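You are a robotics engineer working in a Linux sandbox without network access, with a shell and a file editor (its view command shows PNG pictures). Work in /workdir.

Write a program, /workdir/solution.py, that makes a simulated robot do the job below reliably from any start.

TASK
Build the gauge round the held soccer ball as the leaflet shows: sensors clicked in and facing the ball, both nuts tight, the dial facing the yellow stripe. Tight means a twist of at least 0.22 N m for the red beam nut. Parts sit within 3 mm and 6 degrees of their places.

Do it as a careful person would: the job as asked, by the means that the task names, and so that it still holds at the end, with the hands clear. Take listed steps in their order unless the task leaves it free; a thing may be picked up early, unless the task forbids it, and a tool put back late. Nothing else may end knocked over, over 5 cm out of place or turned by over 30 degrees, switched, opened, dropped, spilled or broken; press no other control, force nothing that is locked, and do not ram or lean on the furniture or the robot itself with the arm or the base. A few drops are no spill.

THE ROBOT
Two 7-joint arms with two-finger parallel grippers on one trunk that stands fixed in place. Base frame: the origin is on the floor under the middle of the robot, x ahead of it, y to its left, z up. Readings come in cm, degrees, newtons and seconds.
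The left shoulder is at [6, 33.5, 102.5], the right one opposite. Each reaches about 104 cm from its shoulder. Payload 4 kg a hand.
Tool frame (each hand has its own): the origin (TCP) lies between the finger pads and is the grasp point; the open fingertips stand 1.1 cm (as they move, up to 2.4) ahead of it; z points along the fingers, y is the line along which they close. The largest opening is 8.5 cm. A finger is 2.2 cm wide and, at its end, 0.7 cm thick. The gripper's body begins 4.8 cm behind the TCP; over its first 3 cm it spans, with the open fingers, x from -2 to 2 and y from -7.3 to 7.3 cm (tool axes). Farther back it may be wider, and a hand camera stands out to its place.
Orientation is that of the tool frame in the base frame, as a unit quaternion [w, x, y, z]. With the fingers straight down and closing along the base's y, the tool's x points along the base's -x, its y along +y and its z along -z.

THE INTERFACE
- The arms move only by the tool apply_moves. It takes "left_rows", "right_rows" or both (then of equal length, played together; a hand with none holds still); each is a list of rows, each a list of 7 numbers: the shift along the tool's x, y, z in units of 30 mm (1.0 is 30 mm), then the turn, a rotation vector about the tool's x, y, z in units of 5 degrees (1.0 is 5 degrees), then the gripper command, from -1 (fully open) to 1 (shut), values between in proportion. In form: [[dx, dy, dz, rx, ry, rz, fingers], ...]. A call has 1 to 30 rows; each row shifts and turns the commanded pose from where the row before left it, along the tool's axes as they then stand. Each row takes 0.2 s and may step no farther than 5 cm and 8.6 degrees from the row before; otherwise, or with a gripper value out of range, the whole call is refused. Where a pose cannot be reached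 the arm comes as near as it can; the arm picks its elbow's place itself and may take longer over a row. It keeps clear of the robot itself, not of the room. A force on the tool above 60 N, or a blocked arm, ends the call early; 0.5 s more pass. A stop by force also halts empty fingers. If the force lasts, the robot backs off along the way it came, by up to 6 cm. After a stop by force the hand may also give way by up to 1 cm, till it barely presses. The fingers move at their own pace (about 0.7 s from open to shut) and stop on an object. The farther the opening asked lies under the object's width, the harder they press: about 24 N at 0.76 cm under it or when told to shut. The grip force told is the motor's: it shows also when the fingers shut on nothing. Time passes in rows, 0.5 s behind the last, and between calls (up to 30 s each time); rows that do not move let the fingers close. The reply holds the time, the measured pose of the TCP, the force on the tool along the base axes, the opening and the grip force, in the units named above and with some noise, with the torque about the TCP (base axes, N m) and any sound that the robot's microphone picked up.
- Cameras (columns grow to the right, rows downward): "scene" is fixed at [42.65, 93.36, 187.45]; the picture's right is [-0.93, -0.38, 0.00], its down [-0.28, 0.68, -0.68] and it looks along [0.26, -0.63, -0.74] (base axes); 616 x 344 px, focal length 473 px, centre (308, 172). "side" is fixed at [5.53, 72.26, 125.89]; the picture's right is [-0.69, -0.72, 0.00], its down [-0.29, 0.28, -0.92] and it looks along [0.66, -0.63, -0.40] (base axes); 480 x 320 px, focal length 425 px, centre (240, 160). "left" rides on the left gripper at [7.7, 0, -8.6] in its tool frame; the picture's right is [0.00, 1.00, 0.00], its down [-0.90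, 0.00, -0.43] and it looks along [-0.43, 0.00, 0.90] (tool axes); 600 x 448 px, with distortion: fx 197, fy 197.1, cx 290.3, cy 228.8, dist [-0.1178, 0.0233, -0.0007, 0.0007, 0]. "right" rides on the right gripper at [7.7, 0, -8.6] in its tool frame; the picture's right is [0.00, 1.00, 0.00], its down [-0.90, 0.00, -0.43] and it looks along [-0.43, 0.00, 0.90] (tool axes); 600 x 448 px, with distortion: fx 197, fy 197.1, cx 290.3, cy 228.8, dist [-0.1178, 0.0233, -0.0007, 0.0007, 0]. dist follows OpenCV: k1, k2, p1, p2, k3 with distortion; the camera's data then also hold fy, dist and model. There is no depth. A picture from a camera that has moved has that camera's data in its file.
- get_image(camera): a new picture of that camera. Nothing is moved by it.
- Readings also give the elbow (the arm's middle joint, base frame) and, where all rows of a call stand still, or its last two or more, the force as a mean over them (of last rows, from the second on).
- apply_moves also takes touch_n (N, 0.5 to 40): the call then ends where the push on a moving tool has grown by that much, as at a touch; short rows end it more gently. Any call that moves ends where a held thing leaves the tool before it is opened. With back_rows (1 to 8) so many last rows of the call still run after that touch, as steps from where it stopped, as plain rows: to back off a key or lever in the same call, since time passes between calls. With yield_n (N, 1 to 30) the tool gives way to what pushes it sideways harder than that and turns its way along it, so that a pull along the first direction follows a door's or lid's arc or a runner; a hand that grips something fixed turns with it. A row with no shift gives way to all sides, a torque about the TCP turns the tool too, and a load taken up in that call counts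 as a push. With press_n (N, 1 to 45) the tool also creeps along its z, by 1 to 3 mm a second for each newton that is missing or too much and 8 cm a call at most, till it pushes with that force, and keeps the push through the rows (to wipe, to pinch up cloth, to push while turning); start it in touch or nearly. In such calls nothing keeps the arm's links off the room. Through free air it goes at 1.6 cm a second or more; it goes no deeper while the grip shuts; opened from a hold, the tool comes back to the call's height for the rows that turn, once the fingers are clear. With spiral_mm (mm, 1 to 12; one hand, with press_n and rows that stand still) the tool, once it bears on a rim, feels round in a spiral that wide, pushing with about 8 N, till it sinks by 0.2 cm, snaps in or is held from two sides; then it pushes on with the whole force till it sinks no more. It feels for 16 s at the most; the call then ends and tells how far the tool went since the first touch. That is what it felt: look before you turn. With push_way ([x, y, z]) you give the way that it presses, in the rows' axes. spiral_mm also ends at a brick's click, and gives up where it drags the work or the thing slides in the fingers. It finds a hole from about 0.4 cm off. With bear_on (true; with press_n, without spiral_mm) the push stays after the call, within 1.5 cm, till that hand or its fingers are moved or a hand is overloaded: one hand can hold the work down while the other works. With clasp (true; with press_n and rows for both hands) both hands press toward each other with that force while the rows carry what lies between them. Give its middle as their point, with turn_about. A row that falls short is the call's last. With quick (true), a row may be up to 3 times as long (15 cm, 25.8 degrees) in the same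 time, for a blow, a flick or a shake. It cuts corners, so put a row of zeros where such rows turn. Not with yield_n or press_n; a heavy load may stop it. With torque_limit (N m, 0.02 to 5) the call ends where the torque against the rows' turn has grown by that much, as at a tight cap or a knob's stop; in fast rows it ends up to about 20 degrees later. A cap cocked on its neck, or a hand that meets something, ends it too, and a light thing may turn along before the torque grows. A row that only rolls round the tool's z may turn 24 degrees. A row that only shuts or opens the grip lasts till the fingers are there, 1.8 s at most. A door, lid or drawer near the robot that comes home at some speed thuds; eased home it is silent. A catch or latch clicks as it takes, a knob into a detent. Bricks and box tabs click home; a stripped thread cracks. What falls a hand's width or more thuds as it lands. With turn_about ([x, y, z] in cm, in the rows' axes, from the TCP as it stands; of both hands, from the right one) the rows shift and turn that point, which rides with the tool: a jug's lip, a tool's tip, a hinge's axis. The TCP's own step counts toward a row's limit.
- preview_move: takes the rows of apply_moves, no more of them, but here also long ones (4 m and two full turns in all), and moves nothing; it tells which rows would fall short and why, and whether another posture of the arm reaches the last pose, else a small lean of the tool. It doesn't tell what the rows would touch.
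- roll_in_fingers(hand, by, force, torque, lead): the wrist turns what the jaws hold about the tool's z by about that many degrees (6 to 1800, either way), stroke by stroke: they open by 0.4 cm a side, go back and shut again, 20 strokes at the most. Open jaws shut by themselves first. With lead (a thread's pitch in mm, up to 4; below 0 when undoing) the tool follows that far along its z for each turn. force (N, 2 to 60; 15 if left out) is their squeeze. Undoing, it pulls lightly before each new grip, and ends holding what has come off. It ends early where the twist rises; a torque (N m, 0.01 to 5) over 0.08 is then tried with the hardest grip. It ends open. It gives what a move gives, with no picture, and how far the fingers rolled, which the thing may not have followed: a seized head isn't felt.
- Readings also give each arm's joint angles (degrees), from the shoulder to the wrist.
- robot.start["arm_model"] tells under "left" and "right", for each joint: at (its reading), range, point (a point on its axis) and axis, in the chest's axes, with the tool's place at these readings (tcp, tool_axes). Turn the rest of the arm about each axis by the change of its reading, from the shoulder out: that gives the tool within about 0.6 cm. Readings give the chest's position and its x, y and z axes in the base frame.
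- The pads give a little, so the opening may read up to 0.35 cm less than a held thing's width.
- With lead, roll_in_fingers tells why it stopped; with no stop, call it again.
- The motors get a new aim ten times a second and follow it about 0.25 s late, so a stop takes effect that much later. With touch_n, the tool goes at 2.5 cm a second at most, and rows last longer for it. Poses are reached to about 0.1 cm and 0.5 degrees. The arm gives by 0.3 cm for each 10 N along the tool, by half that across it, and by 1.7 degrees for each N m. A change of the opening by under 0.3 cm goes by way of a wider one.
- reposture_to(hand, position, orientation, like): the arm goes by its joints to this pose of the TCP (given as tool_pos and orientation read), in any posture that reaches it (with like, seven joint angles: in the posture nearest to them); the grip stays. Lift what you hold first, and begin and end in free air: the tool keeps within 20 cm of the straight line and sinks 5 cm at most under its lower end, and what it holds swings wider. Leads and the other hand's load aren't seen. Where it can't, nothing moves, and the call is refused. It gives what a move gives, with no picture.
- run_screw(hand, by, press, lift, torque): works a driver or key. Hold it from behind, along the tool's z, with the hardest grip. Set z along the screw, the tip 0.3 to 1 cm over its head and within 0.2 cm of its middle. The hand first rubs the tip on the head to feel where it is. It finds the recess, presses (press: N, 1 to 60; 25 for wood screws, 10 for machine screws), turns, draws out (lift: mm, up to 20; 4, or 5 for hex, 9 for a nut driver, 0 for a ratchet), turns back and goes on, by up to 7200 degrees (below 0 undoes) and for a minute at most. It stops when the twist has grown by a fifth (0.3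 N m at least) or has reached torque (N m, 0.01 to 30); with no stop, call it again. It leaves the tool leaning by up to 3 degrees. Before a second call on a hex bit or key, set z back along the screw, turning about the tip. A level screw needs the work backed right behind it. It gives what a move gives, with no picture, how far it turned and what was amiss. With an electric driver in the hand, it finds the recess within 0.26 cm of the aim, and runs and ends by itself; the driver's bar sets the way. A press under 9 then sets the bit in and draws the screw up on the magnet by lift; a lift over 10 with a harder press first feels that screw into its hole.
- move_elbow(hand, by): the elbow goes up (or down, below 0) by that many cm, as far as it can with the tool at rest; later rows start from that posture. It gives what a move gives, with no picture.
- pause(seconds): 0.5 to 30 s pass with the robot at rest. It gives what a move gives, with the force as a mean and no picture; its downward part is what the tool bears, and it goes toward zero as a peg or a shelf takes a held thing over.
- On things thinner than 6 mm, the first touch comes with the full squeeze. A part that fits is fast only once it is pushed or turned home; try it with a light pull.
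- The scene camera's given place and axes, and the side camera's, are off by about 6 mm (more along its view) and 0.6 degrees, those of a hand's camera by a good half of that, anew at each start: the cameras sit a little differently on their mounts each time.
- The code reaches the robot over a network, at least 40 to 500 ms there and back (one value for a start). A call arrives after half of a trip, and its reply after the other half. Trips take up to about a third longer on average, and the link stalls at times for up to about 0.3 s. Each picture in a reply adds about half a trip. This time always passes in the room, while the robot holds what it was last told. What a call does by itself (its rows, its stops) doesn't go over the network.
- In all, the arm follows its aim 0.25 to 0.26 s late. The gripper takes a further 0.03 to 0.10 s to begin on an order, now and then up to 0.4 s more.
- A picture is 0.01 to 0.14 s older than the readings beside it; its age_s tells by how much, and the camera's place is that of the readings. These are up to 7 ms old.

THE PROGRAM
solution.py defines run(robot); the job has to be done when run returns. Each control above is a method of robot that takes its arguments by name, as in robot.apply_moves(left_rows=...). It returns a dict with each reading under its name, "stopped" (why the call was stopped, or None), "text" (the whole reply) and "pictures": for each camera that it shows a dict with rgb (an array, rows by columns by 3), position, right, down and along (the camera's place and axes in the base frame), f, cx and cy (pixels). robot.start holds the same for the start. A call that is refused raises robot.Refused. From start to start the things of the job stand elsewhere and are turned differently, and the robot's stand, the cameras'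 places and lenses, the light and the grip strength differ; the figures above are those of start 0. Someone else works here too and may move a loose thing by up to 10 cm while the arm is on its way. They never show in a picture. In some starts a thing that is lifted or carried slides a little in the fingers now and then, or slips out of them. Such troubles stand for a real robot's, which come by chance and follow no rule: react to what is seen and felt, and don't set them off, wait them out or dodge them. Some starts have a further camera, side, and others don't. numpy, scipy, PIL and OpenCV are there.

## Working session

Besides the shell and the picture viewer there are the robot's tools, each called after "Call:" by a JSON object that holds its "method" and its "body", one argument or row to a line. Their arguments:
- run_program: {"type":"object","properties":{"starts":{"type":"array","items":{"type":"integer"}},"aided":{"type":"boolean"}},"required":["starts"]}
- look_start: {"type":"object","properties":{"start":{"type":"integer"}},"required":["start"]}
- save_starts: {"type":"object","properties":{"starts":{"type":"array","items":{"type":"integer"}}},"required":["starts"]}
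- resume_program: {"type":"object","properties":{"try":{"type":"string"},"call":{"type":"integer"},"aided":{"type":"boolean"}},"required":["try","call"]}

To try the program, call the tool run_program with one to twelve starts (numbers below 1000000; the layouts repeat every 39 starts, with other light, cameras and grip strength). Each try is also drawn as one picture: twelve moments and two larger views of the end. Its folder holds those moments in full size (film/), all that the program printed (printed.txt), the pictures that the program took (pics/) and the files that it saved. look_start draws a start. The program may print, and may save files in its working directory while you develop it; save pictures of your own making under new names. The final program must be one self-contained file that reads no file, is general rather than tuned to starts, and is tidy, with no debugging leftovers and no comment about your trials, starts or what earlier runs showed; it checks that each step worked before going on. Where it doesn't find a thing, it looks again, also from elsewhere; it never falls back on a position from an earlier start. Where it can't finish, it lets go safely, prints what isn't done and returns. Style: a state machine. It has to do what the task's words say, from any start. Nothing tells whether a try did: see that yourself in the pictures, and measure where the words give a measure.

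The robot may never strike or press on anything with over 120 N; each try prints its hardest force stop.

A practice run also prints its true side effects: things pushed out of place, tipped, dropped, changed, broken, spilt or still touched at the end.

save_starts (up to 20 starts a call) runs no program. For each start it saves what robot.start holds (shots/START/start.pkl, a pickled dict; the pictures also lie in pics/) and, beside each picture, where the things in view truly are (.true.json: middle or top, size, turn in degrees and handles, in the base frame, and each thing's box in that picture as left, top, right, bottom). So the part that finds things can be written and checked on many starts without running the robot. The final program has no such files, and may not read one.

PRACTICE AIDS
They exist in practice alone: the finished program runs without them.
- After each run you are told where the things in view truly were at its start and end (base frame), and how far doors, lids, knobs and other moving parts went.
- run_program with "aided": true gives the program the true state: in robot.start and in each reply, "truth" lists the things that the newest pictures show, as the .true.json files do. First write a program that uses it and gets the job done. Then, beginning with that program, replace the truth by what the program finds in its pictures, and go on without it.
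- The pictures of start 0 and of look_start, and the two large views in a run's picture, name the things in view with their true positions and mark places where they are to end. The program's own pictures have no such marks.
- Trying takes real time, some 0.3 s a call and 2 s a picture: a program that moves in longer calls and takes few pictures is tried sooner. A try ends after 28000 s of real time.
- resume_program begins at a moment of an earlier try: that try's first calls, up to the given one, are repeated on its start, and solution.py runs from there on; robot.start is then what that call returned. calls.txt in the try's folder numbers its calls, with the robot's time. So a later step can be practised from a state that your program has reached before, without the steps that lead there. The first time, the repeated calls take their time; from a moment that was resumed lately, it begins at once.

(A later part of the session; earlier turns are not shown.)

```bash
cd /workdir && cat src/h_job.py
```

```text
# --------------------------------------------------------------------------- the job

SIDES = {"right": -1, "left": 1}
OVERVIEWS = {"right": [shift(55, -45, 105) @ aim(0, 20), shift(50, -14, 100) @ aim(5, 22)],
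             "left": [shift(55, 25, 105) @ aim(0, 20)]}
PARKING = {"right": shift(41, -49, 108) @ aim(0, 25), "left": shift(41, 49, 108) @ aim(0, 25)}
# Where a hand looks from: its place from the base's middle, its yaw and its pitch, for the left side.
CLOSE_LOOKS = [(-16, 17, 14, -10, 22), (-5, 28, 16, -55, 20), (7, 35, 19, 0, 20), (-16, 36, 19, 0, 15)]
FURTHER_LOOKS = [(-22, 0, 17, 0, 25), (10, 30, 20, -35, 40), (-8, 47, 22, -15, 25), (-18, 22, 30, 0, 20),
                 (-12, 18, 42, 0, 22), (-12, 5, 44, 0, 22)]
LIFT = 3.5                  # how far a part is taken straight up off the bench
PECKS = [(0, 0), (-1, 0), (1, 0), (0, -1), (0, 1), (-1, -1), (1, 1), (-1, 1), (1, -1), (0, 0)]
STROKE = 105                # how far a nut is turned with one grip
THREAD_HEIGHT = 0.75        # how far over its seat a nut meets the thread
NUT_TORQUE = 0.35           # N m
MOST_SETBACKS = 8           # in one step


class Step:
    """One part to be built in; seat is its place in the base's axes."""

    def __init__(self, name, kind, seat):
        self.name, self.kind, self.seat = name, kind, seat
        self.done, self.detours = False, 0
        self.shunned = []       # moves that the arm could not begin

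    def allows(self, move):
        return not any(move.resembles(other) for other in self.shunned)


def leaflet():
    """The steps in the leaflet's order."""
    def pair(kind, height, reach=POST_REACH):
        return [Step(f"{side} {kind.name}", kind, shift(0, sign * reach, height) @ turn(z=-90 * sign))
                for side, sign in SIDES.items()]

    carriers, beam_top = SOCKET_HEIGHT + SPACER_HEIGHT, POST_LENGTH + BEAM_THICKNESS
    return [*pair(POST, 0), *pair(SPACER, SOCKET_HEIGHT), *pair(CARRIER, carriers),
            *pair(SENSOR, carriers + CARRIER_HEIGHT, POST_REACH - SENSOR_REACH),
            Step("beam", BEAM, shift(z=POST_LENGTH) @ turn(z=90)), *pair(NUT, beam_top),
            Step("bush", BUSH, shift(z=beam_top)), Step("dial", DIAL, shift(z=BALL_HEIGHT + BALL_RADIUS + DIAL_STEM))]


class Job:
    """A state machine: each state is a method that returns the next state, or None at the end.

    survey -> next_step -> plan -> approach -> pick -> bring -> put [-> screw] -> release [-> snap]
    -> inspect -> next_step ... -> finish. A Setback leads to recover, and from there to look_round,
    carry_on or next_step; too many of them lead to give_up.
    """

    def __init__(self, robot):
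        self.robot, readings = robot, dict(robot.start)
        self.arms = {hand: Arm(robot, hand, readings) for hand in SIDES}
        self.steps = leaflet()
        self.bench = Bench([step.kind for step in self.steps])
        self.step = self.part = self.arm = self.move = None
        self.final = False      # whether the move under way ends in the part's seat
        self.setbacks = 0

    def run(self):
        state = self.survey
        state = DEV.begin(self, state)  # dev
        while state:
            try:
                DEV.enter(self, state)  # dev
                state = state()
            except (Setback, self.robot.Refused) as trouble:
                print(f"{self.step.name if self.step else 'survey'}: {trouble}")
                LOG("SETBACK", trouble)  # dev
                self.setbacks += 1
                state = self.recover if self.setbacks <= MOST_SETBACKS else self.give_up

    # ----------------------------------------------------------------------- getting about

    def room(self, arm):
        """What one arm has to keep clear of, the other arm included."""
        return self.bench.room(balls=[ball for other in self.arms.values() if other is not arm for ball in other.bulk()])

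    def park(self, arm):
        if apart(arm.aimed, PARKING[arm.hand])[0] > 1:
            arm.go(PARKING[arm.hand], self.room(arm))
            if abs(arm.reading("elbow")[1]) < 28:       # it would be in the other arm's way
                arm.raise_elbow(20)

    def make_room_for(self, arm):
        for other in self.arms.values():
            if other is not arm:
                self.park(other)

    def look_from(self, arm, tool):
        arm.go(tool, self.room(arm))
        return arm.look()

    def lookouts(self, arm, looks):
        sign, middle = SIDES[arm.hand], shift(*self.bench.base[:3, 3])
        return [middle @ shift(x, sign * y, z) @ aim(sign * yaw, pitch) for x, y, z, yaw, pitch in looks]

    # ----------------------------------------------------------------------- seats

    @property
    def seat(self):
        return self.bench.base @ self.step.seat

    def loose_parts(self):
        """The parts that could serve for this step; one that is already on the seat is the only one."""
        loose = [part for part in self.bench.parts if part.kind is self.step.kind and not part.built and part.pose is not None]
        return [part for part in loose if self.on_seat(part)] or loose

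    def on_seat(self, part):
        """Whether a part is in its seat or on the way into it."""
        x, y, z = part.middle - carry(self.seat, part.kind.middle)
        return math.hypot(x, y) < 1.2 and -1 < z < part.kind.hover and lean(part.pose) < 20

    def is_home(self, part):
        kind, (x, y, z) = part.kind, part.middle - carry(self.seat, part.kind.middle)
        if kind in (SENSOR, NUT):
            return part.fast and self.on_seat(part) and kind.angle(part.pose, self.seat) < 30
        askew = lean(part.pose) > 12 if kind is BUSH else kind.angle(part.pose, self.seat) > 5
        return math.hypot(x, y) < 0.6 and -1 < z < 0.4 and not askew

    def target(self, part):
        """The part's seat. The fingers hold a sensor and the bush too low to take them all the way home."""
        kind, room = part.kind, self.bench.room(part)
        if kind is SENSOR:
            side = np.sign(self.step.seat[1, 3])
            pose = self.seat @ shift(z=0.55) @ turn(y=-2) @ turn(z=-2 * side)      # leaning away from the ball
            lead = np.array([[0, 0, kind.hover - 0.55], [-2.5, -0.3 * side, 3.5]]) @ self.bench.base[:3, :3].T
            return Site(pose, lead, room, kind.rim, kind.home, cramped=True)
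        short = 0.5 if kind is BUSH else 0
        return Site(raised(self.seat, short), straight_up(kind.hover - short), room, kind.rim, kind.home, STROKE * (kind is NUT))

    def source(self, part, target):
        """Where a part is taken from. One that sits badly in its seat is drawn out the way it went in."""
        if not self.on_seat(part):
            return Site(part.pose, straight_up(DIAL_STEM + 1.4 if in_block(part.pose) else LIFT), target.room)
        out = max((part.pose - target.poses[0])[2, 3], 0)
        return target.but(poses=part.pose, lead=target.lead - out * UP)

    def stops(self, part):
        """Sites at which a part can be set down: the hole in the block that it came in, and the bench."""
        room = self.bench.room(part)
        if part.hole is not None:
            depth, step = (PEG_LENGTH, 180) if part.kind is SENSOR else (DIAL_STEM, 30)
            yield Site(part.hole @ spins(step), np.outer([depth + 0.45, depth + 3.5], UP), room, depth)
        for rest in part.kind.rests:
            poses = self.bench.free_places(part, part.kind, rest)
            if len(poses):
                yield Site(poses, straight_up(LIFT), room)

    # ----------------------------------------------------------------------- states: finding things

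    def survey(self):
        """Finds the base, with it how the two hand cameras really sit, and then the parts."""
        self.bench.base, views = None, []
        for hand, arm in self.arms.items():
            aside = shift(*DICE.normal(0, min(self.setbacks, 2), 3))
            own = [self.look_from(arm, aside @ tool) for tool in OVERVIEWS[hand]]
            arm.lens.wood = wood_tint(own)
            views += own
        self.bench.base = find_stripe(views)
        if self.bench.base is None:
            raise Setback("the yellow stripe is not to be seen")
        for arm in self.arms.values():
            self.make_room_for(arm)
            views += [self.look_from(arm, aside @ tool) for tool in self.lookouts(arm, CLOSE_LOOKS)]
        base = calibrate(views, self.bench.base)
        if base is None:
            raise Setback("the base does not fit its pictures")
        self.bench.base, self.setbacks = base, 0
        for part in self.bench.parts:
            self.bench.find(part, views)
        return self.look_round

    def look_round(self):
        """Looks for the parts that are not known, from one place after another, the likeliest first."""
        bench = self.bench
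        lost = [part for part in bench.parts if part.pose is None]
        if not lost:
            return self.next_step
        place = next((part.last_seen for part in lost if part.last_seen is not None), bench.base[:3, 3])
        lookouts = [(arm, tool) for arm in self.arms.values() for tool in self.lookouts(arm, CLOSE_LOOKS + FURTHER_LOOKS)]
        lookouts.sort(key=lambda lookout: np.linalg.norm((carry(lookout[1], np.array([5, 0, 12])) - place) * [1, 1, 0.7]))
        lookouts.sort(key=lambda lookout, first=lookouts[0][0]: lookout[0] is not first)
        views = []
        for arm, tool in lookouts:
            if bench.room().tool_gaps(tool[None], gripper_balls(WIDEST))[0] < 2:
                continue
            self.make_room_for(arm)
            if arm.asked_opening < WIDEST:
                arm.open_to(WIDEST)
            try:
                views.append(self.look_from(arm, tool))
            except NoWay:
                continue
            if len(views) > 1:
                self.seek(lost, views[-4:])
            if all(part.pose is not None for part in lost):
                break
        return self.next_step

    def seek(self, parts, views):
        for part in parts:
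            if part.pose is None and part is self.part and self.final and not self.step.done:
                search, freedom = self.bench.search(views, part), propped(part.kind, self.seat)
                match = max((search.near(raised(self.seat, share * part.kind.rim), freedom) for share in (0, 0.5, 1)),
                            key=lambda match: match.sure * match.merit)
                DEV.found(part, match)  # dev
                if match.sure:
                    part.pose, part.level = match.pose, False
            if part.pose is None:
                self.bench.find(part, views)

    def next_step(self):
        self.step = next((step for step in self.steps if not step.done), None)
        if self.step is None:
            return self.finish
        parts = self.loose_parts()
        if not parts:
            self.setbacks += 2
            raise Setback("the part is not to be seen")
        if self.is_home(parts[0]):
            parts[0].built = self.step.done = True
            parts[0].pose, self.setbacks = self.seat, 0
            return self.next_step
        if parts[0] is self.part and self.part.kind is SENSOR and self.on_seat(self.part) and self.setbacks < 2:
            return self.snap
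        return self.plan

    # ----------------------------------------------------------------------- states: planning

    def plan(self):
        """Chooses the part, the arm and the grip; a part is set down between where none will do."""
        for self.final, moves in self.choices():
            for move in moves:
                move.cost += 0.5 * self.setbacks * DICE.random()
            self.move = best_of(moves, 2 if self.final else 8)
            if self.move:
                self.part, self.arm = self.move.part, self.move.arm
                self.step.detours += not self.final
                LOG("plan", self.final, self.arm.hand, self.move.cost, self.move.strain, desc(self.move.take.tool), self.move.take.opening, "->", desc(self.move.leave.tool), self.move.leave.opening)  # dev
                LOG("  route", len(self.move.rows), "risk %.1f" % drop_risk(self.move.rows[:, :3, 3], self.bench.ball).sum(), self.move.rows[::3, :3, 3].round().astype(int).tolist())  # dev
                return self.approach
        self.step.shunned.clear()
        if self.setbacks % 2:
            for part in self.loose_parts():
                part.forget()
        raise Setback("there is no way to take it to its place")

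    def choices(self):
        """Lists of moves, from the plainest on, and whether they end in the seat."""
        parts = self.loose_parts()
        yield True, [move for part in parts for move in self.direct_moves(part)]
        for stops in zip(*map(self.stops, parts)) if self.step.detours < 6 else ():
            yield False, [move for part, stop in zip(parts, stops) for move in self.detours(part, stop)]
        if self.step.detours < 8:
            yield False, [move for part in parts if not self.on_seat(part) for move in self.fetches(part)]

    def moves_between(self, arm, part, source, target):
        return list(filter(self.step.allows, moves_between(arm, part, source, target)))

    def direct_moves(self, part):
        moves, site = [], self.target(part)
        for arm in self.arms.values():
            target = Options(part.kind, site, arm.chain)
            source = Options(part.kind, self.source(part, site), arm.chain, np.isfinite(target.least))
            moves += self.moves_between(arm, part, source, target)
        for move in moves:
            move.cost += apart(part.pose, self.seat)[0] / 25
        return moves

    def stop_cost(self, start, stop):
        """What it costs to set a part down at a place on its way to the seat; more near the bench's edge."""
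        return (apart(start, stop)[0] + apart(stop, self.seat)[0]) / 40 + 8 * drop_risk(stop[:3, 3] + 8 * UP, self.bench.ball)

    def detours(self, part, stop, most=4):
        """Moves to a place from which another grip or the other arm can take the part to its seat."""
        kind, target = part.kind, self.target(part)
        source, fitting, legs = self.source(part, target), kind.over_bench(stop.poses[0]), {}
        for arm, site in itertools.product(self.arms.values(), (source, target)):
            there = Options(kind, site, arm.chain, fitting)
            here = Options(kind, stop, arm.chain, there.cheapest_grips())
            legs[arm, site] = there, (here.by_pose() + there.least + kind.grips[2]).min(1)
        extras = [self.stop_cost(part.pose, pose) + kind.angle(pose, self.seat) / 120
                  if apart(pose, part.pose)[0] > 3 or kind.angle(pose, part.pose) > 20 else np.inf for pose in stop.poses]
        totals = [(legs[first, source][1][i] + legs[second, target][1][i] + extra, first, second, i)
                  for first, second in itertools.product(self.arms.values(), repeat=2) for i, extra in enumerate(extras)]
        totals, found = sorted((total for total in totals if total[0] < np.inf), key=lambda total: total[0]), []
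< truncated lines 291-347 >
...()
        match = self.bench.search([view], part).near(take.part, part.freedom(take.part))
        DEV.match("approach", match, take.part, part.kind)  # dev
        if match.likely:
            part.pose = match.pose
            part.views.append(view)
        else:
            part.forget()
        if self.bench.review(view) or part.pose is None:
            raise Setback("something has been moved")
        distance, angle = apart(part.pose @ take.grip, take.tool)
        if distance > 0.8 or angle > 6:
            raise Setback("it lies otherwise than planned for")
        return self.pick

    def pick(self):
        """Puts the fingers round the part, looks once more, and grips."""
        arm, part, take = self.arm, self.part, self.move.take
        tool = part.pose @ take.grip
        if arm.glide(tool @ inverse(take.tool) @ take.back, tool, touch_n=6):
            part.forget()
            raise Setback("the fingers met something on their way to it")
        view, freedom = arm.look(), part.freedom(part.pose)
        DEV.match("alone", self.bench.search([view], part).fit(part.pose, freedom), part.pose, part.kind)  # dev
        if self.bench.search([view], part).fit(part.pose, freedom).refuted:
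            part.forget()
            raise Setback("it is not between the fingers")
        DEV.match("between", self.bench.search([*part.views[-2:], view], part).fit(part.pose, freedom), part.pose, part.kind)  # dev
        part.pose = self.bench.search([*part.views[-2:], view], part).fit(part.pose, freedom).pose
        tool = part.pose @ take.grip
        if apart(arm.tool, tool)[0] > 0.15:
            arm.aimed = arm.tool
            arm.glide(tool, step=0.3, touch_n=6)
        arm.open_to(0)
        if self.move.loose and 1 < arm.opening < self.move.width:
            self.move.width = round(arm.opening + 0.1, 1)
        if not arm.grips(self.move.width):
            arm.open_to(take.opening)
            part.forget()
            raise Setback("the fingers did not close on it")
        if part.kind is NUT and self.on_seat(part):
            self.move.leave = take
        # The pads centre the part and square it up; what is left is a shift and a turn between them.
        miss = inverse(arm.tool) @ tool
        arm.held = shift(miss[0, 3], 0, miss[2, 3]) @ turn(y=rotation_vector(miss)[1]) @ inverse(take.grip)
        part.note_hole()
        arm.load, arm.width, arm.heard_snap, part.pose, part.views = part, self.move.width, False, None, []
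        return self.screw if self.move.leave is take else self.bring

    def bring(self):
        arm, take = self.arm, self.move.take
        lead = [shift(*offset) @ arm.aimed for offset in take.site.lead]
        lead[-1] = between(lead[-2] if len(lead) > 1 else arm.aimed, lead[-1], 0.85)
        arm.fly([*along([arm.aimed, *lead, take.top], 1.3)[1:], *self.move.rows])
        return self.put

    def check_hold(self):
        """Looks how the part sits in the fingers, and takes note if it has slid."""
        arm, kind = self.arm, self.part.kind
        if not arm.grips(arm.width):
            raise Setback("it has left the fingers")
        view = arm.look()
        search, pose = self.bench.search([view], self.part), view.tool @ arm.held
        match = search.near(pose, gripped(kind, view.tool, arm.held))
        DEV.match("hold", match, pose, kind, view.tool)  # dev
        if not match.likely:
            match = search.near(pose, gripped(kind, view.tool, arm.held, 3))
            DEV.match("wide hold", match, pose, kind, view.tool)  # dev
            if match.support < 0.75 or not match.sure:
                return
        distance, angle = apart(view.tool, match.pose @ inverse(arm.held))
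        if distance > 0.2 or angle > 1.5:
            arm.held = inverse(view.tool) @ match.pose

    def holding_at(self, offset):
        """The tool's pose that holds the part at a shift from where it is to be left."""
        return shift(*offset) @ self.move.leave.part @ inverse(self.arm.held)

    def height(self):
        """How far the held part is over its seat, or over the place where it is to be set down."""
        middle, goal = self.part.kind.middle, self.seat if self.final else self.move.leave.part
        return (carry(self.arm.tool @ self.arm.held, middle) - carry(goal, middle))[2]

    def lower(self):
        """Lowers the part straight down till it bears, slowly near the rim and near the end."""
        arm, site = self.arm, self.move.leave.site
        start = self.height()
        heights, end = [start], (site.poses[0] - self.seat)[2, 3] if site.cramped else -1.2
        while heights[-1] > end:
            slow = abs(heights[-1] - site.rim) < 1.2 or heights[-1] < 1.2
            heights.append(max(heights[-1] - (0.2 if slow else 0.5), end))
        arm.play([raised(arm.aimed, height - start) for height in heights[1:]], touch_n=5)
        LOG("height", self.height())  # dev
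        if not arm.grips(arm.width):
            raise Setback("it has left the fingers")

    def put(self):
        """Lowers the part into its place by touch; where it bears on the rim, tries a little to each side."""
        arm, site = self.arm, self.move.leave.site
        self.check_hold()
        distance, angle = apart(self.holding_at(site.lead[-1]), self.move.leave.top)
        if distance > 0.8 or angle > 5:
            return self.carry_on
        if arm.glide(*map(self.holding_at, site.lead[::-1]), step=1.0, **({"touch_n": 5} if site.cramped else {})):
            raise Setback("the hand met something over the place")
        arm.aimed = arm.tool
        if not site.rim:
            self.lower()
            return self.release
        inside, above = max(0.7 * site.rim, site.rim - 1.5, site.home), self.holding_at(site.lead[0])
        for x, y in np.array(PECKS) * (0.2 if self.part.kind is SENSOR else 0.3):
            arm.glide_freely(raised(arm.aimed, min(0.8, (above - arm.aimed)[2, 3])), step=0.5)
            arm.glide_freely(moved_to(above, np.r_[above[:2, 3] + [x, y], arm.aimed[2, 3]]), step=0.5)
            self.lower()
            if self.height() < inside:
                return self.sink
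        if self.part.kind is DIAL:      # feeling round would let its thin stem slide off the beam
            raise Setback("it does not go into its place")
        return self.sink

    def sink(self):
        """Takes the part the rest of the way home; where it sticks, feels round for the way on."""
        arm, kind, site, spirals = self.arm, self.part.kind, self.move.leave.site, 0
        while self.height() > site.home:
            before = self.height()
            self.lower()
            if self.height() > before - 0.15:
                if spirals == 2 and self.height() < min(3, site.rim / 2):
                    break       # it may have slid in the fingers; the next look will tell
                if spirals == 2:
                    raise Setback("it does not go into its place")
                spirals += 1
                arm.play([arm.aimed] * 3, spiral_mm=5, **arm.pressing(6 if kind is SENSOR else 12))
                LOG("height", self.height())  # dev
        if kind is NUT and self.height() < THREAD_HEIGHT / 2:
            arm.glide_freely(self.holding_at(site.lead[0]), step=1.0)
            arm.held = kind.turned_round(arm.held)
            raise Setback("it slid over the thread, so it is upside down")
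        return self.screw if kind is NUT else self.release

    def screw(self):
        """Runs a nut down its stud, stroke by stroke, and tightens it."""
        arm, part, opening = self.arm, self.part, self.move.leave.opening
        axis, start, misses = carry(arm.tool @ arm.held, part.kind.middle), raised(arm.tool, -self.height()), 0
        spare = Room([box(0, 130, -70, 70, 0, self.seat[2, 3])], []).tool_gaps(start[None], gripper_balls(arm.width))[0]
        start = raised(start, -np.clip(spare - 0.35, -0.2, 0.3))      # as low as the beam lets the fingers go
        LOG("spare", spare)  # dev
        part.pose, part.level, arm.load = self.seat, False, None      # the stud keeps it from here on

        def turned(tool, angles):
            return [shift(*axis) @ turn(z=-angle) @ shift(*-axis) @ tool for angle in angles]

        def swing_back():
            angle = apart(start, arm.aimed)[1]
            rows = [arm.aimed, *turned(start, np.linspace(angle, 0, 2 + int(angle / 8))[1:])]
            arm.play(rows, [opening] * len(rows))
            arm.aimed = arm.tool

        def tighten():
            swing_back()
            arm.play([start, start], [opening, 0])
            for angle in range(3, STROKE, 3):
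                arm.play(turned(start, [angle] * 3))
                LOG("tighten", angle, "twist", arm.twist(axis))  # dev
                if arm.twist(axis) > NUT_TORQUE:
                    return True
                if angle > 12 and arm.twist(axis) < 0.06:
                    return False
            return False

        arm.play(turned(arm.aimed, np.linspace(5, STROKE, 21)), torque_limit=0.25, **arm.pressing(5))
        for _ in range(40):
            swing_back()
            rows = [start, start, *turned(start, np.linspace(7.5, STROKE, 14))]
            stopped = arm.play(rows, [opening] + [arm.width - 0.45] * (len(rows) - 1), torque_limit=0.15)
            _ % 4 == 0 and DEV.nut(self)  # dev
            misses = 0 if arm.grips(arm.width) else misses + 1
            if misses == 3:
                arm.open_to(opening)
                part.forget()
                raise Setback("it has left its stud")
            if stopped and tighten():
                part.fast = True
                swing_back()
                return self.release
        arm.open_to(opening)
        raise Setback("it does not get tight")

    def release(self):
        arm, part, leave = self.arm, self.part, self.move.leave
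        tool = arm.tool
        arm.open_to(leave.opening)
        part.pose, part.level, arm.load = self.seat if self.final else leave.part, not self.final, None
        arm.glide_freely(shift(*(leave.back - leave.tool)[:3, 3]) @ tool, step=1.0 if leave.site.cramped else 2.0)
        return self.snap if leave.site.cramped else self.inspect

    def snap(self):
        """Presses a sensor home with the edge of the shut fingertips, till it clicks."""
        arm, side = self.arm, np.sign(self.step.seat[1, 3])
        camera_up = self.move.leave.tool[2, 0] > 0
        top = moved_to(self.bench.base, carry(self.seat, np.array([0.1, 0, SENSOR_HEIGHT])))
        tool = top @ aim(6 * side, 45, camera_up) @ shift(1.1 if camera_up else -1.1, 0, -fingertip(0))
        self.make_room_for(arm)
        arm.open_to(0)
        arm.go(raised(tool, 2), self.room(arm))
        for force in (6, 12, 18):
            touched = arm.glide(raised(tool, -0.8), step=0.25, touch_n=force)
            height = (arm.tool - tool)[2, 3]
            LOG("snap", arm.heard_snap, height)  # dev
            arm.glide_freely(raised(tool, 2))
            self.part.fast = arm.heard_snap or bool(touched and force > 15 and abs(height) < 0.15)
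            if self.part.fast:
                break
        arm.glide_freely(arm.aimed @ shift(z=-6))
        arm.open_to(5)
        if not self.part.fast:
            self.part.forget()
            raise Setback("it does not click")
        return self.inspect

    def inspect(self):
        """Looks whether the part is where it was left."""
        part, view = self.part, self.arm.look()
        freedom = seated(part.kind) if self.final else part.freedom(part.pose)
        match = self.bench.search([view], part).near(part.pose, freedom)
        DEV.match("inspect", match, part.pose, part.kind)  # dev
        if not match.likely:
            part.forget()
            raise Setback("it is not to be seen where it was left")
        if match.sure:
            part.pose, part.views = match.pose, [view]
        if self.final and not self.is_home(part):
            part.forget()
            raise Setback("it does not sit as it should")
        return self.next_step

    # ----------------------------------------------------------------------- states: mishaps and the end

    def free_hands(self):
        """Takes note of a lost load, and draws the empty hands out of tight places."""
        for arm in self.arms.values():
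            if arm.load and not arm.grips(arm.width):
                arm.load.forget(arm.tool[:3, 3])
                arm.load = None
                if arm.opening > 0.3:
                    arm.open_to(arm.opening + 1)
            if not arm.load:
                arm.back_out(self.bench.room())

    def recover(self):
        self.free_hands()
        if self.step is None and not any(part.pose is not None for part in self.bench.parts):
            return self.survey
        return self.carry_on if self.arm and self.arm.load else self.look_round

    def carry_on(self):
        """With the part still in the fingers, finds a new way to its seat, or else to a free place."""
        arm, part, leave = self.arm, self.part, self.move.leave
        arm.aimed = arm.tool
        x, y, z = (arm.tool - self.holding_at(leave.site.lead[0]))[:3, 3]
        if math.hypot(x, y) < 1.5 and z < 0:
            arm.glide_freely(raised(arm.aimed, -z), step=1.0)
        self.check_hold()
        seats = [(True, self.target(part))] if self.final and self.setbacks < 3 else []
        for final, site in seats + [(False, stop) for stop in self.stops(part) if self.setbacks < 4 or not stop.rim]:
            options = Options(part.kind, site, arm.chain, grips=(inverse(arm.held)[None], np.array([arm.width]), np.zeros(1)))
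            options.costs += [self.stop_cost(arm.tool, pose) for pose in options.parts]
            for stance in options.stances(0, 6):
                if stance.settle(arm.chain, True):
                    arm.go(stance.top, self.room(arm), stance.path(True), stance.postures, stance.strain)
                    self.final, self.move.leave = final, stance
                    return self.put
        raise Setback("there is no place to put it")

    def give_up(self):
        """Sets down what is held, and ends."""
        try:
            self.free_hands()
            if self.arm and self.arm.load:
                self.carry_on()
                self.put()
                self.release()
        except (Setback, self.robot.Refused) as trouble:
            print(f"letting go: {trouble}")
        return self.finish

    def finish(self):
        """Takes the hands away and tells what is left undone."""
        for arm in self.arms.values():
            try:
                self.park(arm)
            except (Setback, self.robot.Refused) as trouble:
                print(f"parking: {trouble}")
        undone = [step.name for step in self.steps if not step.done]
        print("Not done: " + ", ".join(undone) if undone else "The gauge is built.")


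def run(robot):
    Job(robot).run()
```

```bash
cd /workdir && cat src/f_model.py && python3 -c "
from PIL import Image
import glob
fs=['657','659','664','671']
ims=[Image.open('runs/027_start109/pics/%s_right.png'%f) for f in ['630','632','638','648']+fs]
W=Image.new('RGB',(1600,600))
for i,im in enumerate(ims): W.paste(im.resize((400,299)),((i%4)*400,(i//4)*300))
W.save('v1.png')"
```

```text
# --------------------------------------------------------------------------- what is where

BLOCK_TOP = BENCH_TOP + BLOCK_HEIGHT
SEARCH_ORDER = (BEAM, POST, SPACER, CARRIER, NUT, BUSH, DIAL, SENSOR)      # what is found masks later searches


def in_block(pose):
    return lean(pose) < 15 and abs(pose[2, 3] - BLOCK_TOP) < 1


class Part:
    """One of the gauge's parts; its pose is None while it is held or not known."""

    def __init__(self, kind):
        self.kind, self.pose, self.last_seen = kind, None, None
        self.level = True       # whether it rests flat on something level
        self.fast = False       # whether it has clicked in or been tightened
        self.built = False
        self.hole = None        # where it stood in the block
        self.views = []         # those that show it where it now is

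    @property
    def middle(self):
        return carry(self.pose, self.kind.middle)

    def freedom(self, pose):
        return lying(self.kind, pose) if self.level else propped(self.kind, pose, 0.5)

    def note_hole(self):
        if self.kind in (SENSOR, DIAL) and in_block(self.pose):
            self.hole = self.pose

    def forget(self, place=None):
        self.last_seen = self.middle if place is None else place
        self.pose, self.views = None, []


class Bench:
    """What is known of the things on the bench."""

    def __init__(self, kinds):
        self.parts = [Part(kind) for kind in sorted(kinds, key=SEARCH_ORDER.index)]
        self.base = self.block = None

    @property
    def ball(self):
        return carry(self.base, BALL_HEIGHT * UP)

    def things(self, without=None):
        """The boxes of all that is known on the bench."""
        boxes = placed(self.base, BASE.boxes) + ([] if self.block is None else placed(self.block, BLOCK.boxes))
        for part in self.parts:
            if part.pose is not None and part is not without:
                boxes += placed(part.pose, part.kind.shape.boxes)
        return boxes

    def room(self, without=None, balls=()):
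        """What there is to keep clear of; the middle of the bench while the ball is not found."""
        if self.base is None:
            return Room(FURNITURE + [box(BENCH_FRONT + 8, BENCH_BACK, -30, 10, BENCH_TOP, BENCH_TOP + 28)], balls)
        return Room(FURNITURE + self.things(without), [[*self.ball, BALL_RADIUS], *balls])

    def search(self, views, part):
        return Search(views, part.kind, self.things(part), self.ball)

    def find(self, part, views):
        """Looks for a part in some views: first as it is delivered, then however it may have come to lie."""
        kind, search = part.kind, self.search(views, part)
        # The block and the plate stay in, since small parts may stand on them.
        search.leave_out([solid for solid in self.things(part) if solid[1].prod() < 50 or solid[2] or kind.long])
        rests = [raised(rest, BENCH_TOP) for rest in kind.rests]
        if kind in (SENSOR, DIAL):
            rests.insert(0, shift(*-kind.middle[:2], BLOCK_TOP))
        match, part.level = search.anywhere(rests[:1]) if part.last_seen is None else None, True
        if not (match and match.sure):
            match = search.anywhere(rests + [raised(rest, PLATE_THICKNESS) for rest in rests])
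            leaning = match and search.near(match.pose, propped(kind, match.pose, 2))
            DEV.found(part, match); DEV.found(part, leaning)  # dev
            if leaning and leaning.merit > match.merit + 0.08:
                match, part.level = leaning, False
        DEV.found(part, match)  # dev
        if match and match.sure:
            part.pose = match.pose
            part.note_hole()
            self.place_block()

    def place_block(self):
        """The block stands under the dial, and runs from there to the sensors."""
        standing = {part.kind: part.pose for part in self.parts if part.pose is not None and in_block(part.pose)}
        if DIAL in standing:
            end = standing[DIAL] @ turn(z=-90)
            if SENSOR in standing:
                x, y, _ = end[:3, 3] - standing[SENSOR][:3, 3]
                end = moved_to(turn(z=math.degrees(math.atan2(y, x))), end[:3, 3])
            self.block = end @ shift(-DIAL_HOLE)

    def review(self, view):
        """Forgets the loose parts that a view shows to be gone from their places; tells whether there are any."""
        near = [part for part in self.parts if part.pose is not None and not part.built
                and np.linalg.norm(part.middle - view.camera[:3, 3]) < 35]
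        gone = [part for part in near if self.search([view], part).fit(part.pose, part.freedom(part.pose)).refuted]
        DEV.review(self, view, near)  # dev
        for part in gone:
            part.forget()
        return bool(gone)

    def free_places(self, part, kind, rest, clearance=1.5):
        """Poses of one rest in which a part could be set down."""
        yaws = spins(30)[:max(1, 12 // len(kind.alike)) if rest[2, 2] > 0.99 else 12]
        spots = itertools.product((68, 74) if kind.long else (58, 62, 68, 75), range(-54, 40, 7))
        poses = np.array([shift(x, y, BENCH_TOP) @ yaw @ rest for x, y in spots for yaw in yaws])
        poses = poses[on_bench(carry(poses, kind.balls[:, :3]), 2).all(1)]
        return poses[Room([LEAFLET, *self.things(part)], [*self.ball, BALL_RADIUS]).tool_gaps(poses, kind.balls) > clearance]
```

View /workdir/v1.png

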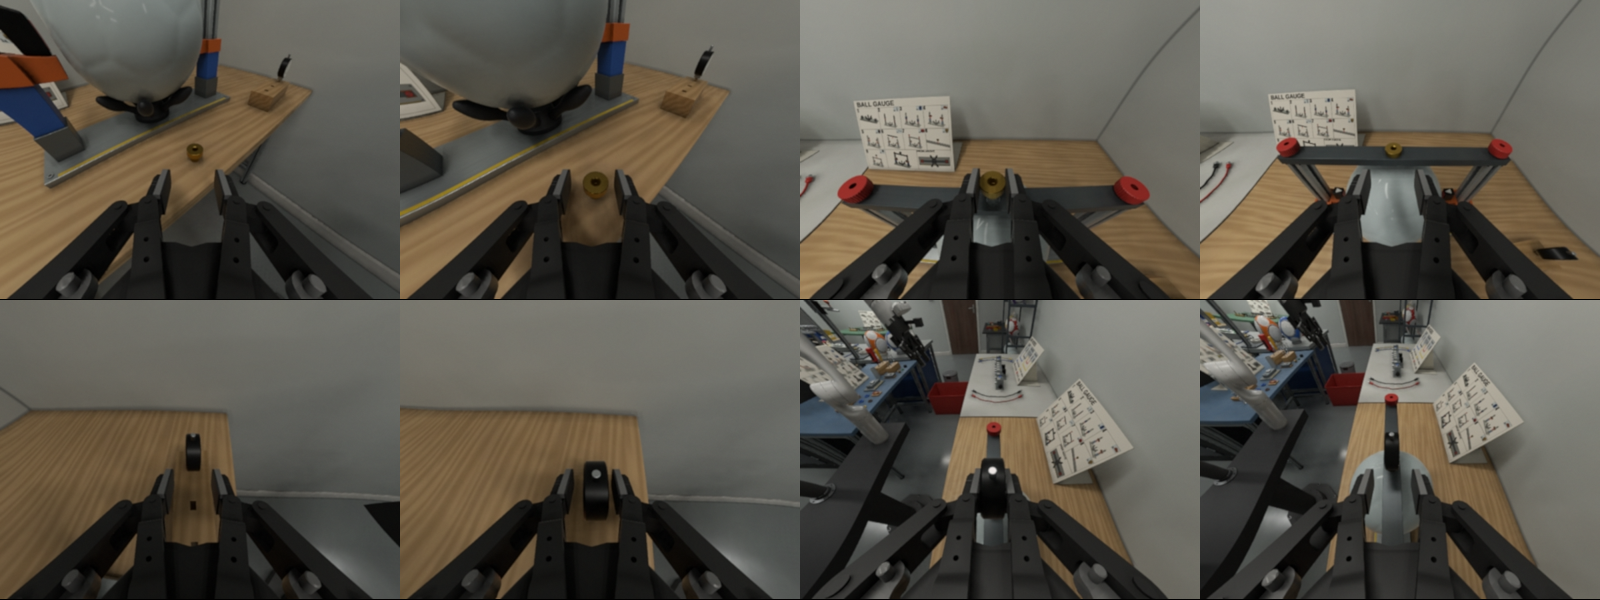

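```bash
cd /workdir && cat src/c_vision.py; cat dev.py dbg.py; cat runs/027_start109/pics/657_right.json; ls runs/027_start109/pics/*.png | xargs -n1 basename | tr '\n' ' '
```

```text
# --------------------------------------------------------------------------- pictures

GRID = 3    # masks are worked out for every third pixel


def camera_pose(picture):
    pose = np.eye(4)
    axes = np.array([picture["right"], picture["down"], picture["along"]], float).T
    pose[:3, :3] = Rotation.from_matrix(axes).as_matrix()
    pose[:3, 3] = picture["position"]
    return pose


def read_pixels(image, pixels):
    """The image's values at pixel places of any array shape (rows, columns, 2)."""
    pixels = pixels.astype(np.float32)
    return cv2.remap(image, pixels[..., 0], pixels[..., 1], cv2.INTER_LINEAR, borderMode=cv2.BORDER_REPLICATE)


class View:
    """A hand camera's picture, with the tool's pose and opening when it was taken."""

    def __init__(self, picture, lens, opening):
        self.lens, self.opening = lens, opening
        self.tool = camera_pose(picture) @ inverse(lens.given)
        self.smooth = cv2.GaussianBlur(np.asarray(picture["rgb"], np.float32), (0, 0), 0.6)
        self.gripper = Solids(gripper_boxes(opening))
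        self.maps = {}

    @property
    def camera(self):
        return self.tool @ self.lens.mount

    def project(self, points):
        """Pixels of points in the base frame, and which of them fall in the picture."""
        return self.lens.project(carry(inverse(self.camera), points))

    def in_plain_sight(self, points, blockers=None, ball=None):
        """Which points are in the picture and behind neither gripper, blockers nor ball."""
        eye = self.camera[:3, 3]
        seen = self.project(points)[1]
        seen &= ~self.gripper.hide(carry(inverse(self.tool), points), self.lens.mount[:3, 3], 0.12)
        if blockers is not None:
            seen &= ~blockers.hide(points, eye, 0.0)
        if ball is not None:
            way = eye - points
            share = np.clip(((ball - points) * way).sum(1) / (way * way).sum(1), 0, 1)
            seen &= np.linalg.norm(points + way * share[:, None] - ball, axis=1) > BALL_RADIUS + 0.2
        return seen

    def on_level(self, pixels, height):
        """Where the rays through pixels come down to a height."""
        rays = self.lens.rays(pixels) @ self.camera[:3, :3].T
        eye = self.camera[:3, 3]
        return eye + rays * ((height - eye[2]) / np.minimum(rays[:, 2], -1e-3))[:, None]

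    def open_pixels(self, boxes=(), ball=None):
        """1 where a pixel shows neither the gripper nor one of the boxes nor the ball."""
        hidden = self.lens.gripper_mask(round(self.opening, 1)).copy()
        rays, eye = self.lens.grid @ self.camera[:3, :3].T, self.camera[:3, 3]
        for solid in boxes:
            way = solid[0][:3, 3] - eye
            near = rays @ way > math.sqrt(max(way @ way - solid[1] @ solid[1], 0))
            hidden[near] |= Solids([solid]).hide(eye + 200 * rays[near], eye, 0.0)
        if ball is not None:
            hidden |= rays @ (ball - eye) > math.sqrt(max((ball - eye) @ (ball - eye) - BALL_RADIUS ** 2, 0))
        hidden = hidden.reshape(-1, len(range(1, self.lens.size[0], GRID))).astype(np.uint8)
        hidden = cv2.dilate(cv2.resize(hidden, None, fx=GRID, fy=GRID, interpolation=cv2.INTER_NEAREST), np.ones((3, 3)))
        shown = np.zeros(self.smooth.shape[:2], np.float32)
        height, width = np.minimum(shown.shape, hidden.shape) - 3
        shown[3:height, 3:width] = 1 - hidden[3:height, 3:width]
        return shown

    def tints(self):
        """Per pixel: log brightness, redness and yellowness."""
        logs = np.log(cv2.GaussianBlur(self.smooth, (0, 0), 0.67) + 6)
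        return np.dstack([logs.mean(2), logs[..., 0] - logs[..., 1], logs[..., 1] - logs[..., 2]])

    def likeness(self, colour):
        """Per pixel, from 0 to 1, how well it matches a colour, judged against the bench's wood."""
        if colour not in self.maps:
            light, red, yellow = np.moveaxis(self.tints() - self.lens.wood, 2, 0)
            self.maps[colour] = COLOURS[colour](light, red, yellow).astype(np.float32)
        return self.maps[colour]


COLOURS = {
    "blue": lambda light, red, yellow: ramp(-red - yellow, 0.75, 1.15),
    "orange": lambda light, red, yellow: ramp(red, 0.15, 0.33) * ramp(yellow - 0.3 * red, -0.2, -0.02),
    "red": lambda light, red, yellow: ramp(red, 0.12, 0.3) * ramp(0.3 * red - yellow, 0.15, 0.35),
    "yellow": lambda light, red, yellow: ramp(yellow - red, 0.12, 0.32) * ramp(-red, -0.3, -0.15),
    "grey": lambda light, red, yellow: ramp(-red - yellow, 0.2, 0.45) * ramp(red + yellow, -1.2, -0.9),
    "black": lambda light, red, yellow: ramp(-light, 0.5, 1.0),
    "pale": lambda light, red, yellow: ramp(light, -0.7, -0.3) * ramp(-red - yellow, 0.05, 0.25),
    "black or white": lambda light, red, yellow: ramp(-light, 0.5, 1.0) + ramp(light, 0.25, 0.4) * ramp(-red - yellow, 0.2, 0.4),
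}


class Lens:
    """A hand camera: its optics, its place on the gripper and the colour that it gives wood."""

    def __init__(self, picture, tool):
        self.given = inverse(tool) @ camera_pose(picture)
        self.mount = self.given
        self.focal = np.array([picture["f"], picture.get("fy", picture["f"])], float)
        self.centre = np.array([picture["cx"], picture["cy"]], float)
        self.distortion = np.array(picture.get("dist", np.zeros(5)), float)
        self.size = np.array(np.shape(picture["rgb"])[1::-1])
        self.wood = None
        columns, rows = np.meshgrid(*(np.arange(1, size, GRID) for size in self.size))
        self.grid = self.rays(np.c_[columns.ravel(), rows.ravel()])

    @functools.lru_cache(32)
    def gripper_mask(self, opening):
        """Which rays of the grid meet the camera's own gripper."""
        eye = self.mount[:3, 3]
        return Solids(gripper_boxes(opening)).hide(eye + 200 * self.grid @ self.mount[:3, :3].T, eye, 0.15)

    def rays(self, pixels):
        matrix = np.array([[self.focal[0], 0, self.centre[0]], [0, self.focal[1], self.centre[1]], [0, 0, 1]])
        flat = cv2.undistortPointsIter(pixels[:, None].astype(float), matrix, self.distortion, None, None,
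                                       (cv2.TERM_CRITERIA_COUNT, 25, 0))[:, 0]
        return unit(np.c_[flat, np.ones(len(flat))])

    def project(self, points):
        k1, k2, p1, p2, k3 = self.distortion
        depth = np.maximum(points[..., 2], 0.1)
        x, y = points[..., 0] / depth, points[..., 1] / depth
        r2 = np.minimum(x * x + y * y, 9)
        gain = 1 + r2 * (k1 + r2 * (k2 + r2 * k3))
        pixels = np.stack([x * gain + 2 * p1 * x * y + p2 * (r2 + 2 * x * x),
                           y * gain + 2 * p2 * x * y + p1 * (r2 + 2 * y * y)], -1) * self.focal + self.centre
        u, v = pixels[..., 0], pixels[..., 1]
        return pixels, (depth > 1) & (u > 5) & (v > 5) & (u < self.size[0] - 6) & (v < self.size[1] - 6)


# --------------------------------------------------------------------------- fitting edges

def visible_edges(shape, eye):
    """Which edge samples show from the eye, given in the shape's own axes."""
    toward = unit(eye - shape.points)
    a, b = (shape.normals_a * toward).sum(1), (shape.normals_b * toward).sum(1)
    silhouette = a * b < 0
    crease = (shape.kinds != Shape.ROUND) & (np.minimum(a, b) > 0.2)
    shown = np.flatnonzero(silhouette | crease)
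    own = Solids(shape.boxes)
    touching = (own.distances(shape.points[shown]) < 0.03).sum(0)
    return shown[~own.hide(shape.points[shown], eye, -0.04) & ((touching < 2) | silhouette[shown])]


def nearest_edges(image, pixels, normals, reach):
    """Along each normal, the offset to the most telling edge within reach, and its contrast."""
    offsets = np.arange(-reach - 1.5, reach + 1.6, 0.5)
    line = pixels[:, None] + offsets[None, :, None] * normals[:, None]
    side = (normals[:, ::-1] * [-1.2, 1.2])[:, None]
    profile = sum(read_pixels(image, line + k * side) for k in (-1, 0, 1)) / 3
    slope = np.linalg.norm(profile[:, 4:] - profile[:, :-4], axis=2)
    left, middle, right = slope[:, :-2], slope[:, 1:-1], slope[:, 2:]
    places = offsets[3:-3]
    merit = np.sqrt(middle) * ((middle >= left) & (middle > right)) * np.exp(-0.5 * (places / (0.8 * reach)) ** 2)
    best = merit.argmax(1)
    rows = np.arange(len(best))
    left, middle, right = left[rows, best], middle[rows, best], right[rows, best]
    fine = 0.25 * (left - right) / np.minimum(left - 2 * middle + right, -1e-6)
    return places[best] + np.clip(fine, -0.25, 0.25), middle * (merit[rows, best] > 0)


class Sighting:
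    """One shape in one view. place(values) gives the shape's pose, mount(values) the camera's."""

    def __init__(self, view, shape, place, blockers=None, ball=None, mount=None):
        self.view, self.shape, self.place = view, shape, place
        self.blockers, self.ball = blockers, ball
        self.mount = mount or (lambda values: view.lens.mount)

    def pixels(self, values, points):
        to_camera = inverse(self.view.tool @ self.mount(values)) @ self.place(values)
        return self.view.lens.project(carry(to_camera, points))[0]

    def pick(self, values):
        pose = self.place(values)
        shown = visible_edges(self.shape, carry(inverse(pose), self.view.camera[:3, 3]))
        return shown[self.view.in_plain_sight(carry(pose, self.shape.points[shown]), self.blockers, self.ball)]

    def measure(self, values, reach):
        shown = self.pick(values)
        self.points = self.shape.points[shown]
        self.found = self.normals = np.zeros((0, 2))
        self.weights = np.zeros(0)
        if len(shown):
            pixels = self.pixels(values, self.points)
            along = unit(self.pixels(values, self.points + 0.05 * self.shape.tangents[shown]) - pixels)
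            self.normals = along[:, ::-1] * [-1, 1]
            offsets, contrast = nearest_edges(self.view.smooth, pixels, self.normals, reach)
            self.found = pixels + offsets[:, None] * self.normals
            self.weights = ramp(contrast, 4, 22)

    def misses(self, values):
        return ((self.pixels(values, self.points) - self.found) * self.normals).sum(1)

    def hits(self, values):
        """Which edge samples lie on an edge of the picture."""
        return (np.abs(self.misses(values)) < 1.0) & (self.weights > 0.15)


class PadSighting(Sighting):
    """The camera's own open fingers in one view."""

    def __init__(self, view, mount):
        super().__init__(view, PADS, lambda values: view.tool, mount=mount)

    def pick(self, values):
        return np.arange(len(PADS.points))


class Fit:
    """Moves values until the sightings' edges lie on the pictures' edges.

    spread tells how far each value may be from zero. Afterwards, count is how many of the edge
    samples in sight lie on an edge, and support is their share.
    """

    def __init__(self, sightings, spread, values=None, reaches=(4, 3, 2, 2)):
        spread = np.asarray(spread, float)
        values = np.zeros(len(spread)) if values is None else np.array(values, float)

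        def misses(at):
            return np.concatenate([sighting.misses(at) for sighting in sightings])

        for reach in reaches:
            for sighting in sightings:
                sighting.measure(values, reach)
            contrast = np.concatenate([sighting.weights for sighting in sightings])
            miss = misses(values)
            slopes = np.array([(misses(values + step) - miss) / 0.01 for step in np.eye(len(values)) * 0.01]).T
            step = np.zeros(len(values))
            for scale in (0.5, 0.35, 0.25, 0.25):
                weights = contrast / (1 + ((miss + slopes @ step) / (scale * reach)) ** 2) ** 2
                normal = slopes.T @ (slopes * weights[:, None]) + np.diag(spread ** -2)
                step = -np.linalg.solve(normal, slopes.T @ (weights * miss) + values / spread ** 2)
            values = values + step
        hits = np.concatenate([sighting.hits(values) for sighting in sightings])
        self.values, self.count, self.samples = values, int(hits.sum()), len(hits)
        self.support = self.count / max(self.samples, 1)
import sys,glob,os
from devlog import *
_src=''.join(open(f).read() for f in sorted(glob.glob('/workdir/src/[a-y]_*.py')))
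exec(compile(_src,'/workdir/_all.py','exec'),globals())
open('/workdir/_all.py','w').write(_src)
from tools import *
def tool_of(o,h):
    q=o[h+'_orientation']; T=np.eye(4); T[:3,:3]=Rotation.from_quat([*q[1:],q[0]]).as_matrix(); T[:3,3]=o[h+'_tool_pos']; return T
def overlay(sightings,values,scale=3,pad=15,size=None,gam=0.75):
    v=sightings[0].view
    allp=np.concatenate([s.pixels(values,s.points) for s in sightings if len(s.points)])
    lo=np.maximum(allp.min(0)-pad,0).astype(int); hi=np.minimum(allp.max(0)+pad,v.lens.size).astype(int)
    if size: scale=size/max(hi-lo)
    im=cv2.resize((255*(v.smooth[lo[1]:hi[1],lo[0]:hi[0]]/255)**gam).astype(np.uint8),None,fx=scale,fy=scale,interpolation=cv2.INTER_CUBIC)
    for s in sightings:
        if not len(s.points): continue
        m=s.misses(values)
        for p,e,w in zip(s.pixels(values,s.points),m,s.weights):
            q=(p-lo+0.5)*scale-0.5
            cv2.circle(im,(int(round(q[0])),int(round(q[1]))),1,(0,255,0) if abs(e)<0.6 and w>0.15 else ((255,0,0) if w>0.15 else (0,128,255)),-1)
    return im
class DimSighting(Sighting):
    """shape rebuilt from values"""
    def __init__(s,view,make,idx,place,**k):
        s.make,s.idx,s.cache=make,idx,{}
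        super().__init__(view,None,place,**k)
    def shp(s,values):
        k=tuple(np.round(values[s.idx],6))
        if k not in s.cache: s.cache[k]=s.make(*k)
        return s.cache[k]
    def measure(s,values,reach):
        s.shape=s.shp(values); s.sel=s.pick(values); s.cur=None; Sighting.measure(s,values,reach)
    def misses(s,values):
        sh=s.shp(values); assert len(sh.points)==len(s.shape.points)
        return ((s.pixels(values,sh.points[s.sel])-s.found)*s.normals).sum(1)
class FixedShape(Shape):
    def __init__(s,n): super().__init__(); s.n=n
    def edge(s,a,b,*r):
        L=np.linalg.norm(np.subtract(a,b)); s.spacing=L/s.n; Shape.edge(s,a,b,*r)
def true_parts(things):
    out=[]
    for t in things:
        c=t['centre']; n=t['name']; y=t['yaw']; z0,z1=t['foot_top_z']; T=shift(c[0],c[1],z0)@turn(z=y)
        if n=='profile post': out.append((POST,shift(*c)@turn(z=y)@turn(x=-t['tilt'])@shift(z=-15.3)))
        if n=='square spacer': out.append((SPACER,T))
        if n=='sensor carrier': out.append((CARRIER,T@shift(-1.8)))
        if n=='gauge beam': out.append((BEAM,T))
        if n=='gauge bush': out.append((BUSH,T@shift(z=1.4)))
        if n=='red beam nut': out.append((NUT,T))
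        if n=='distance sensor': out.append((SENSOR,T@shift(z=1.0)))
        if n=='dial gauge': out.append((DIAL,T@turn(z=90)@shift(z=3.6)))
    return out

def load_view(run,n,lens=None):
    d=pickle.load(open(f'/workdir/runs/{run}/p{n:04d}.pkl','rb')); p=d['pic']; p['rgb']=cv2.imread(f'/workdir/runs/{run}/p{n:04d}.png')[...,::-1].copy()
    if lens is None:
        lens=Lens(p,camera_pose(p)@inverse(d['given'])); lens.mount=d['mount']; lens.wood=d['wood']
    v=View(p,lens,d['opening']); v.d=d; return v
def show(v,kind,pose,size=400,pad=20,**k):
    s=Sighting(v,kind.shape,lambda x:pose,**k); s.measure(None,2)
    return overlay([s],None,size=size,pad=pad) if len(s.points) else np.zeros((10,10,3),np.uint8)
import sys,glob; sys.path.insert(0,'/workdir')
import solution as S
from solution import *
class R:
    class Refused(Exception): pass
DEV.robot=R()
def load(pat,i=-1):
    fs=sorted(glob.glob(pat),key=lambda f:int(f.split('-')[-2])); return Upk(open(fs[i],'rb')).load()
R.start=pickle.load(open('/workdir/shots/0/start.pkl','rb'))
{"position": [58.58, -38.14, 98.54], "right": [-0.9978, -0.067, -0.0018], "down": [-0.0543, 0.824, -0.564], "along": [0.0392, -0.5626, -0.8258], "f": 197.0, "cx": 290.3, "cy": 228.8, "fy": 197.1, "dist": [-0.1178, 0.0233, -0.0007, 0.0007, 0], "model": "radial", "age_s": 0.048}000_left.png 000_right.png 000_scene.png 000_side.png 004_right.png 007_right.png 011_left.png 017_right.png 022_right.png 028_right.png 033_right.png 041_left.png 044_left.png 048_left.png 051_left.png 058_left.png 060_left.png 068_left.png 076_left.png 089_left.png 091_left.png 096_left.png 107_left.png 123_right.png 125_right.png 130_right.png 141_right.png 147_right.png 150_right.png 155_right.png 166_right.png 179_right.png 181_right.png 186_right.png 190_right.png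 201_right.png 204_right.png 208_right.png 213_right.png 218_right.png 220_right.png 225_right.png 244_right.png 249_right.png 251_right.png 256_right.png 261_right.png 274_left.png 276_left.png 281_left.png 289_left.png 301_right.png 303_right.png 309_right.png 323_right.png 332_right.png 334_right.png 345_right.png 360_right.png 368_left.png 370_left.png 376_left.png 383_left.png 391_right.png 394_right.png 398_right.png 499_right.png 510_left.png 512_left.png 515_left.png 624_left.png 630_right.png 632_right.png 638_right.png 648_right.png 657_right.png 659_right.png 664_right.png 671_right.png 
```

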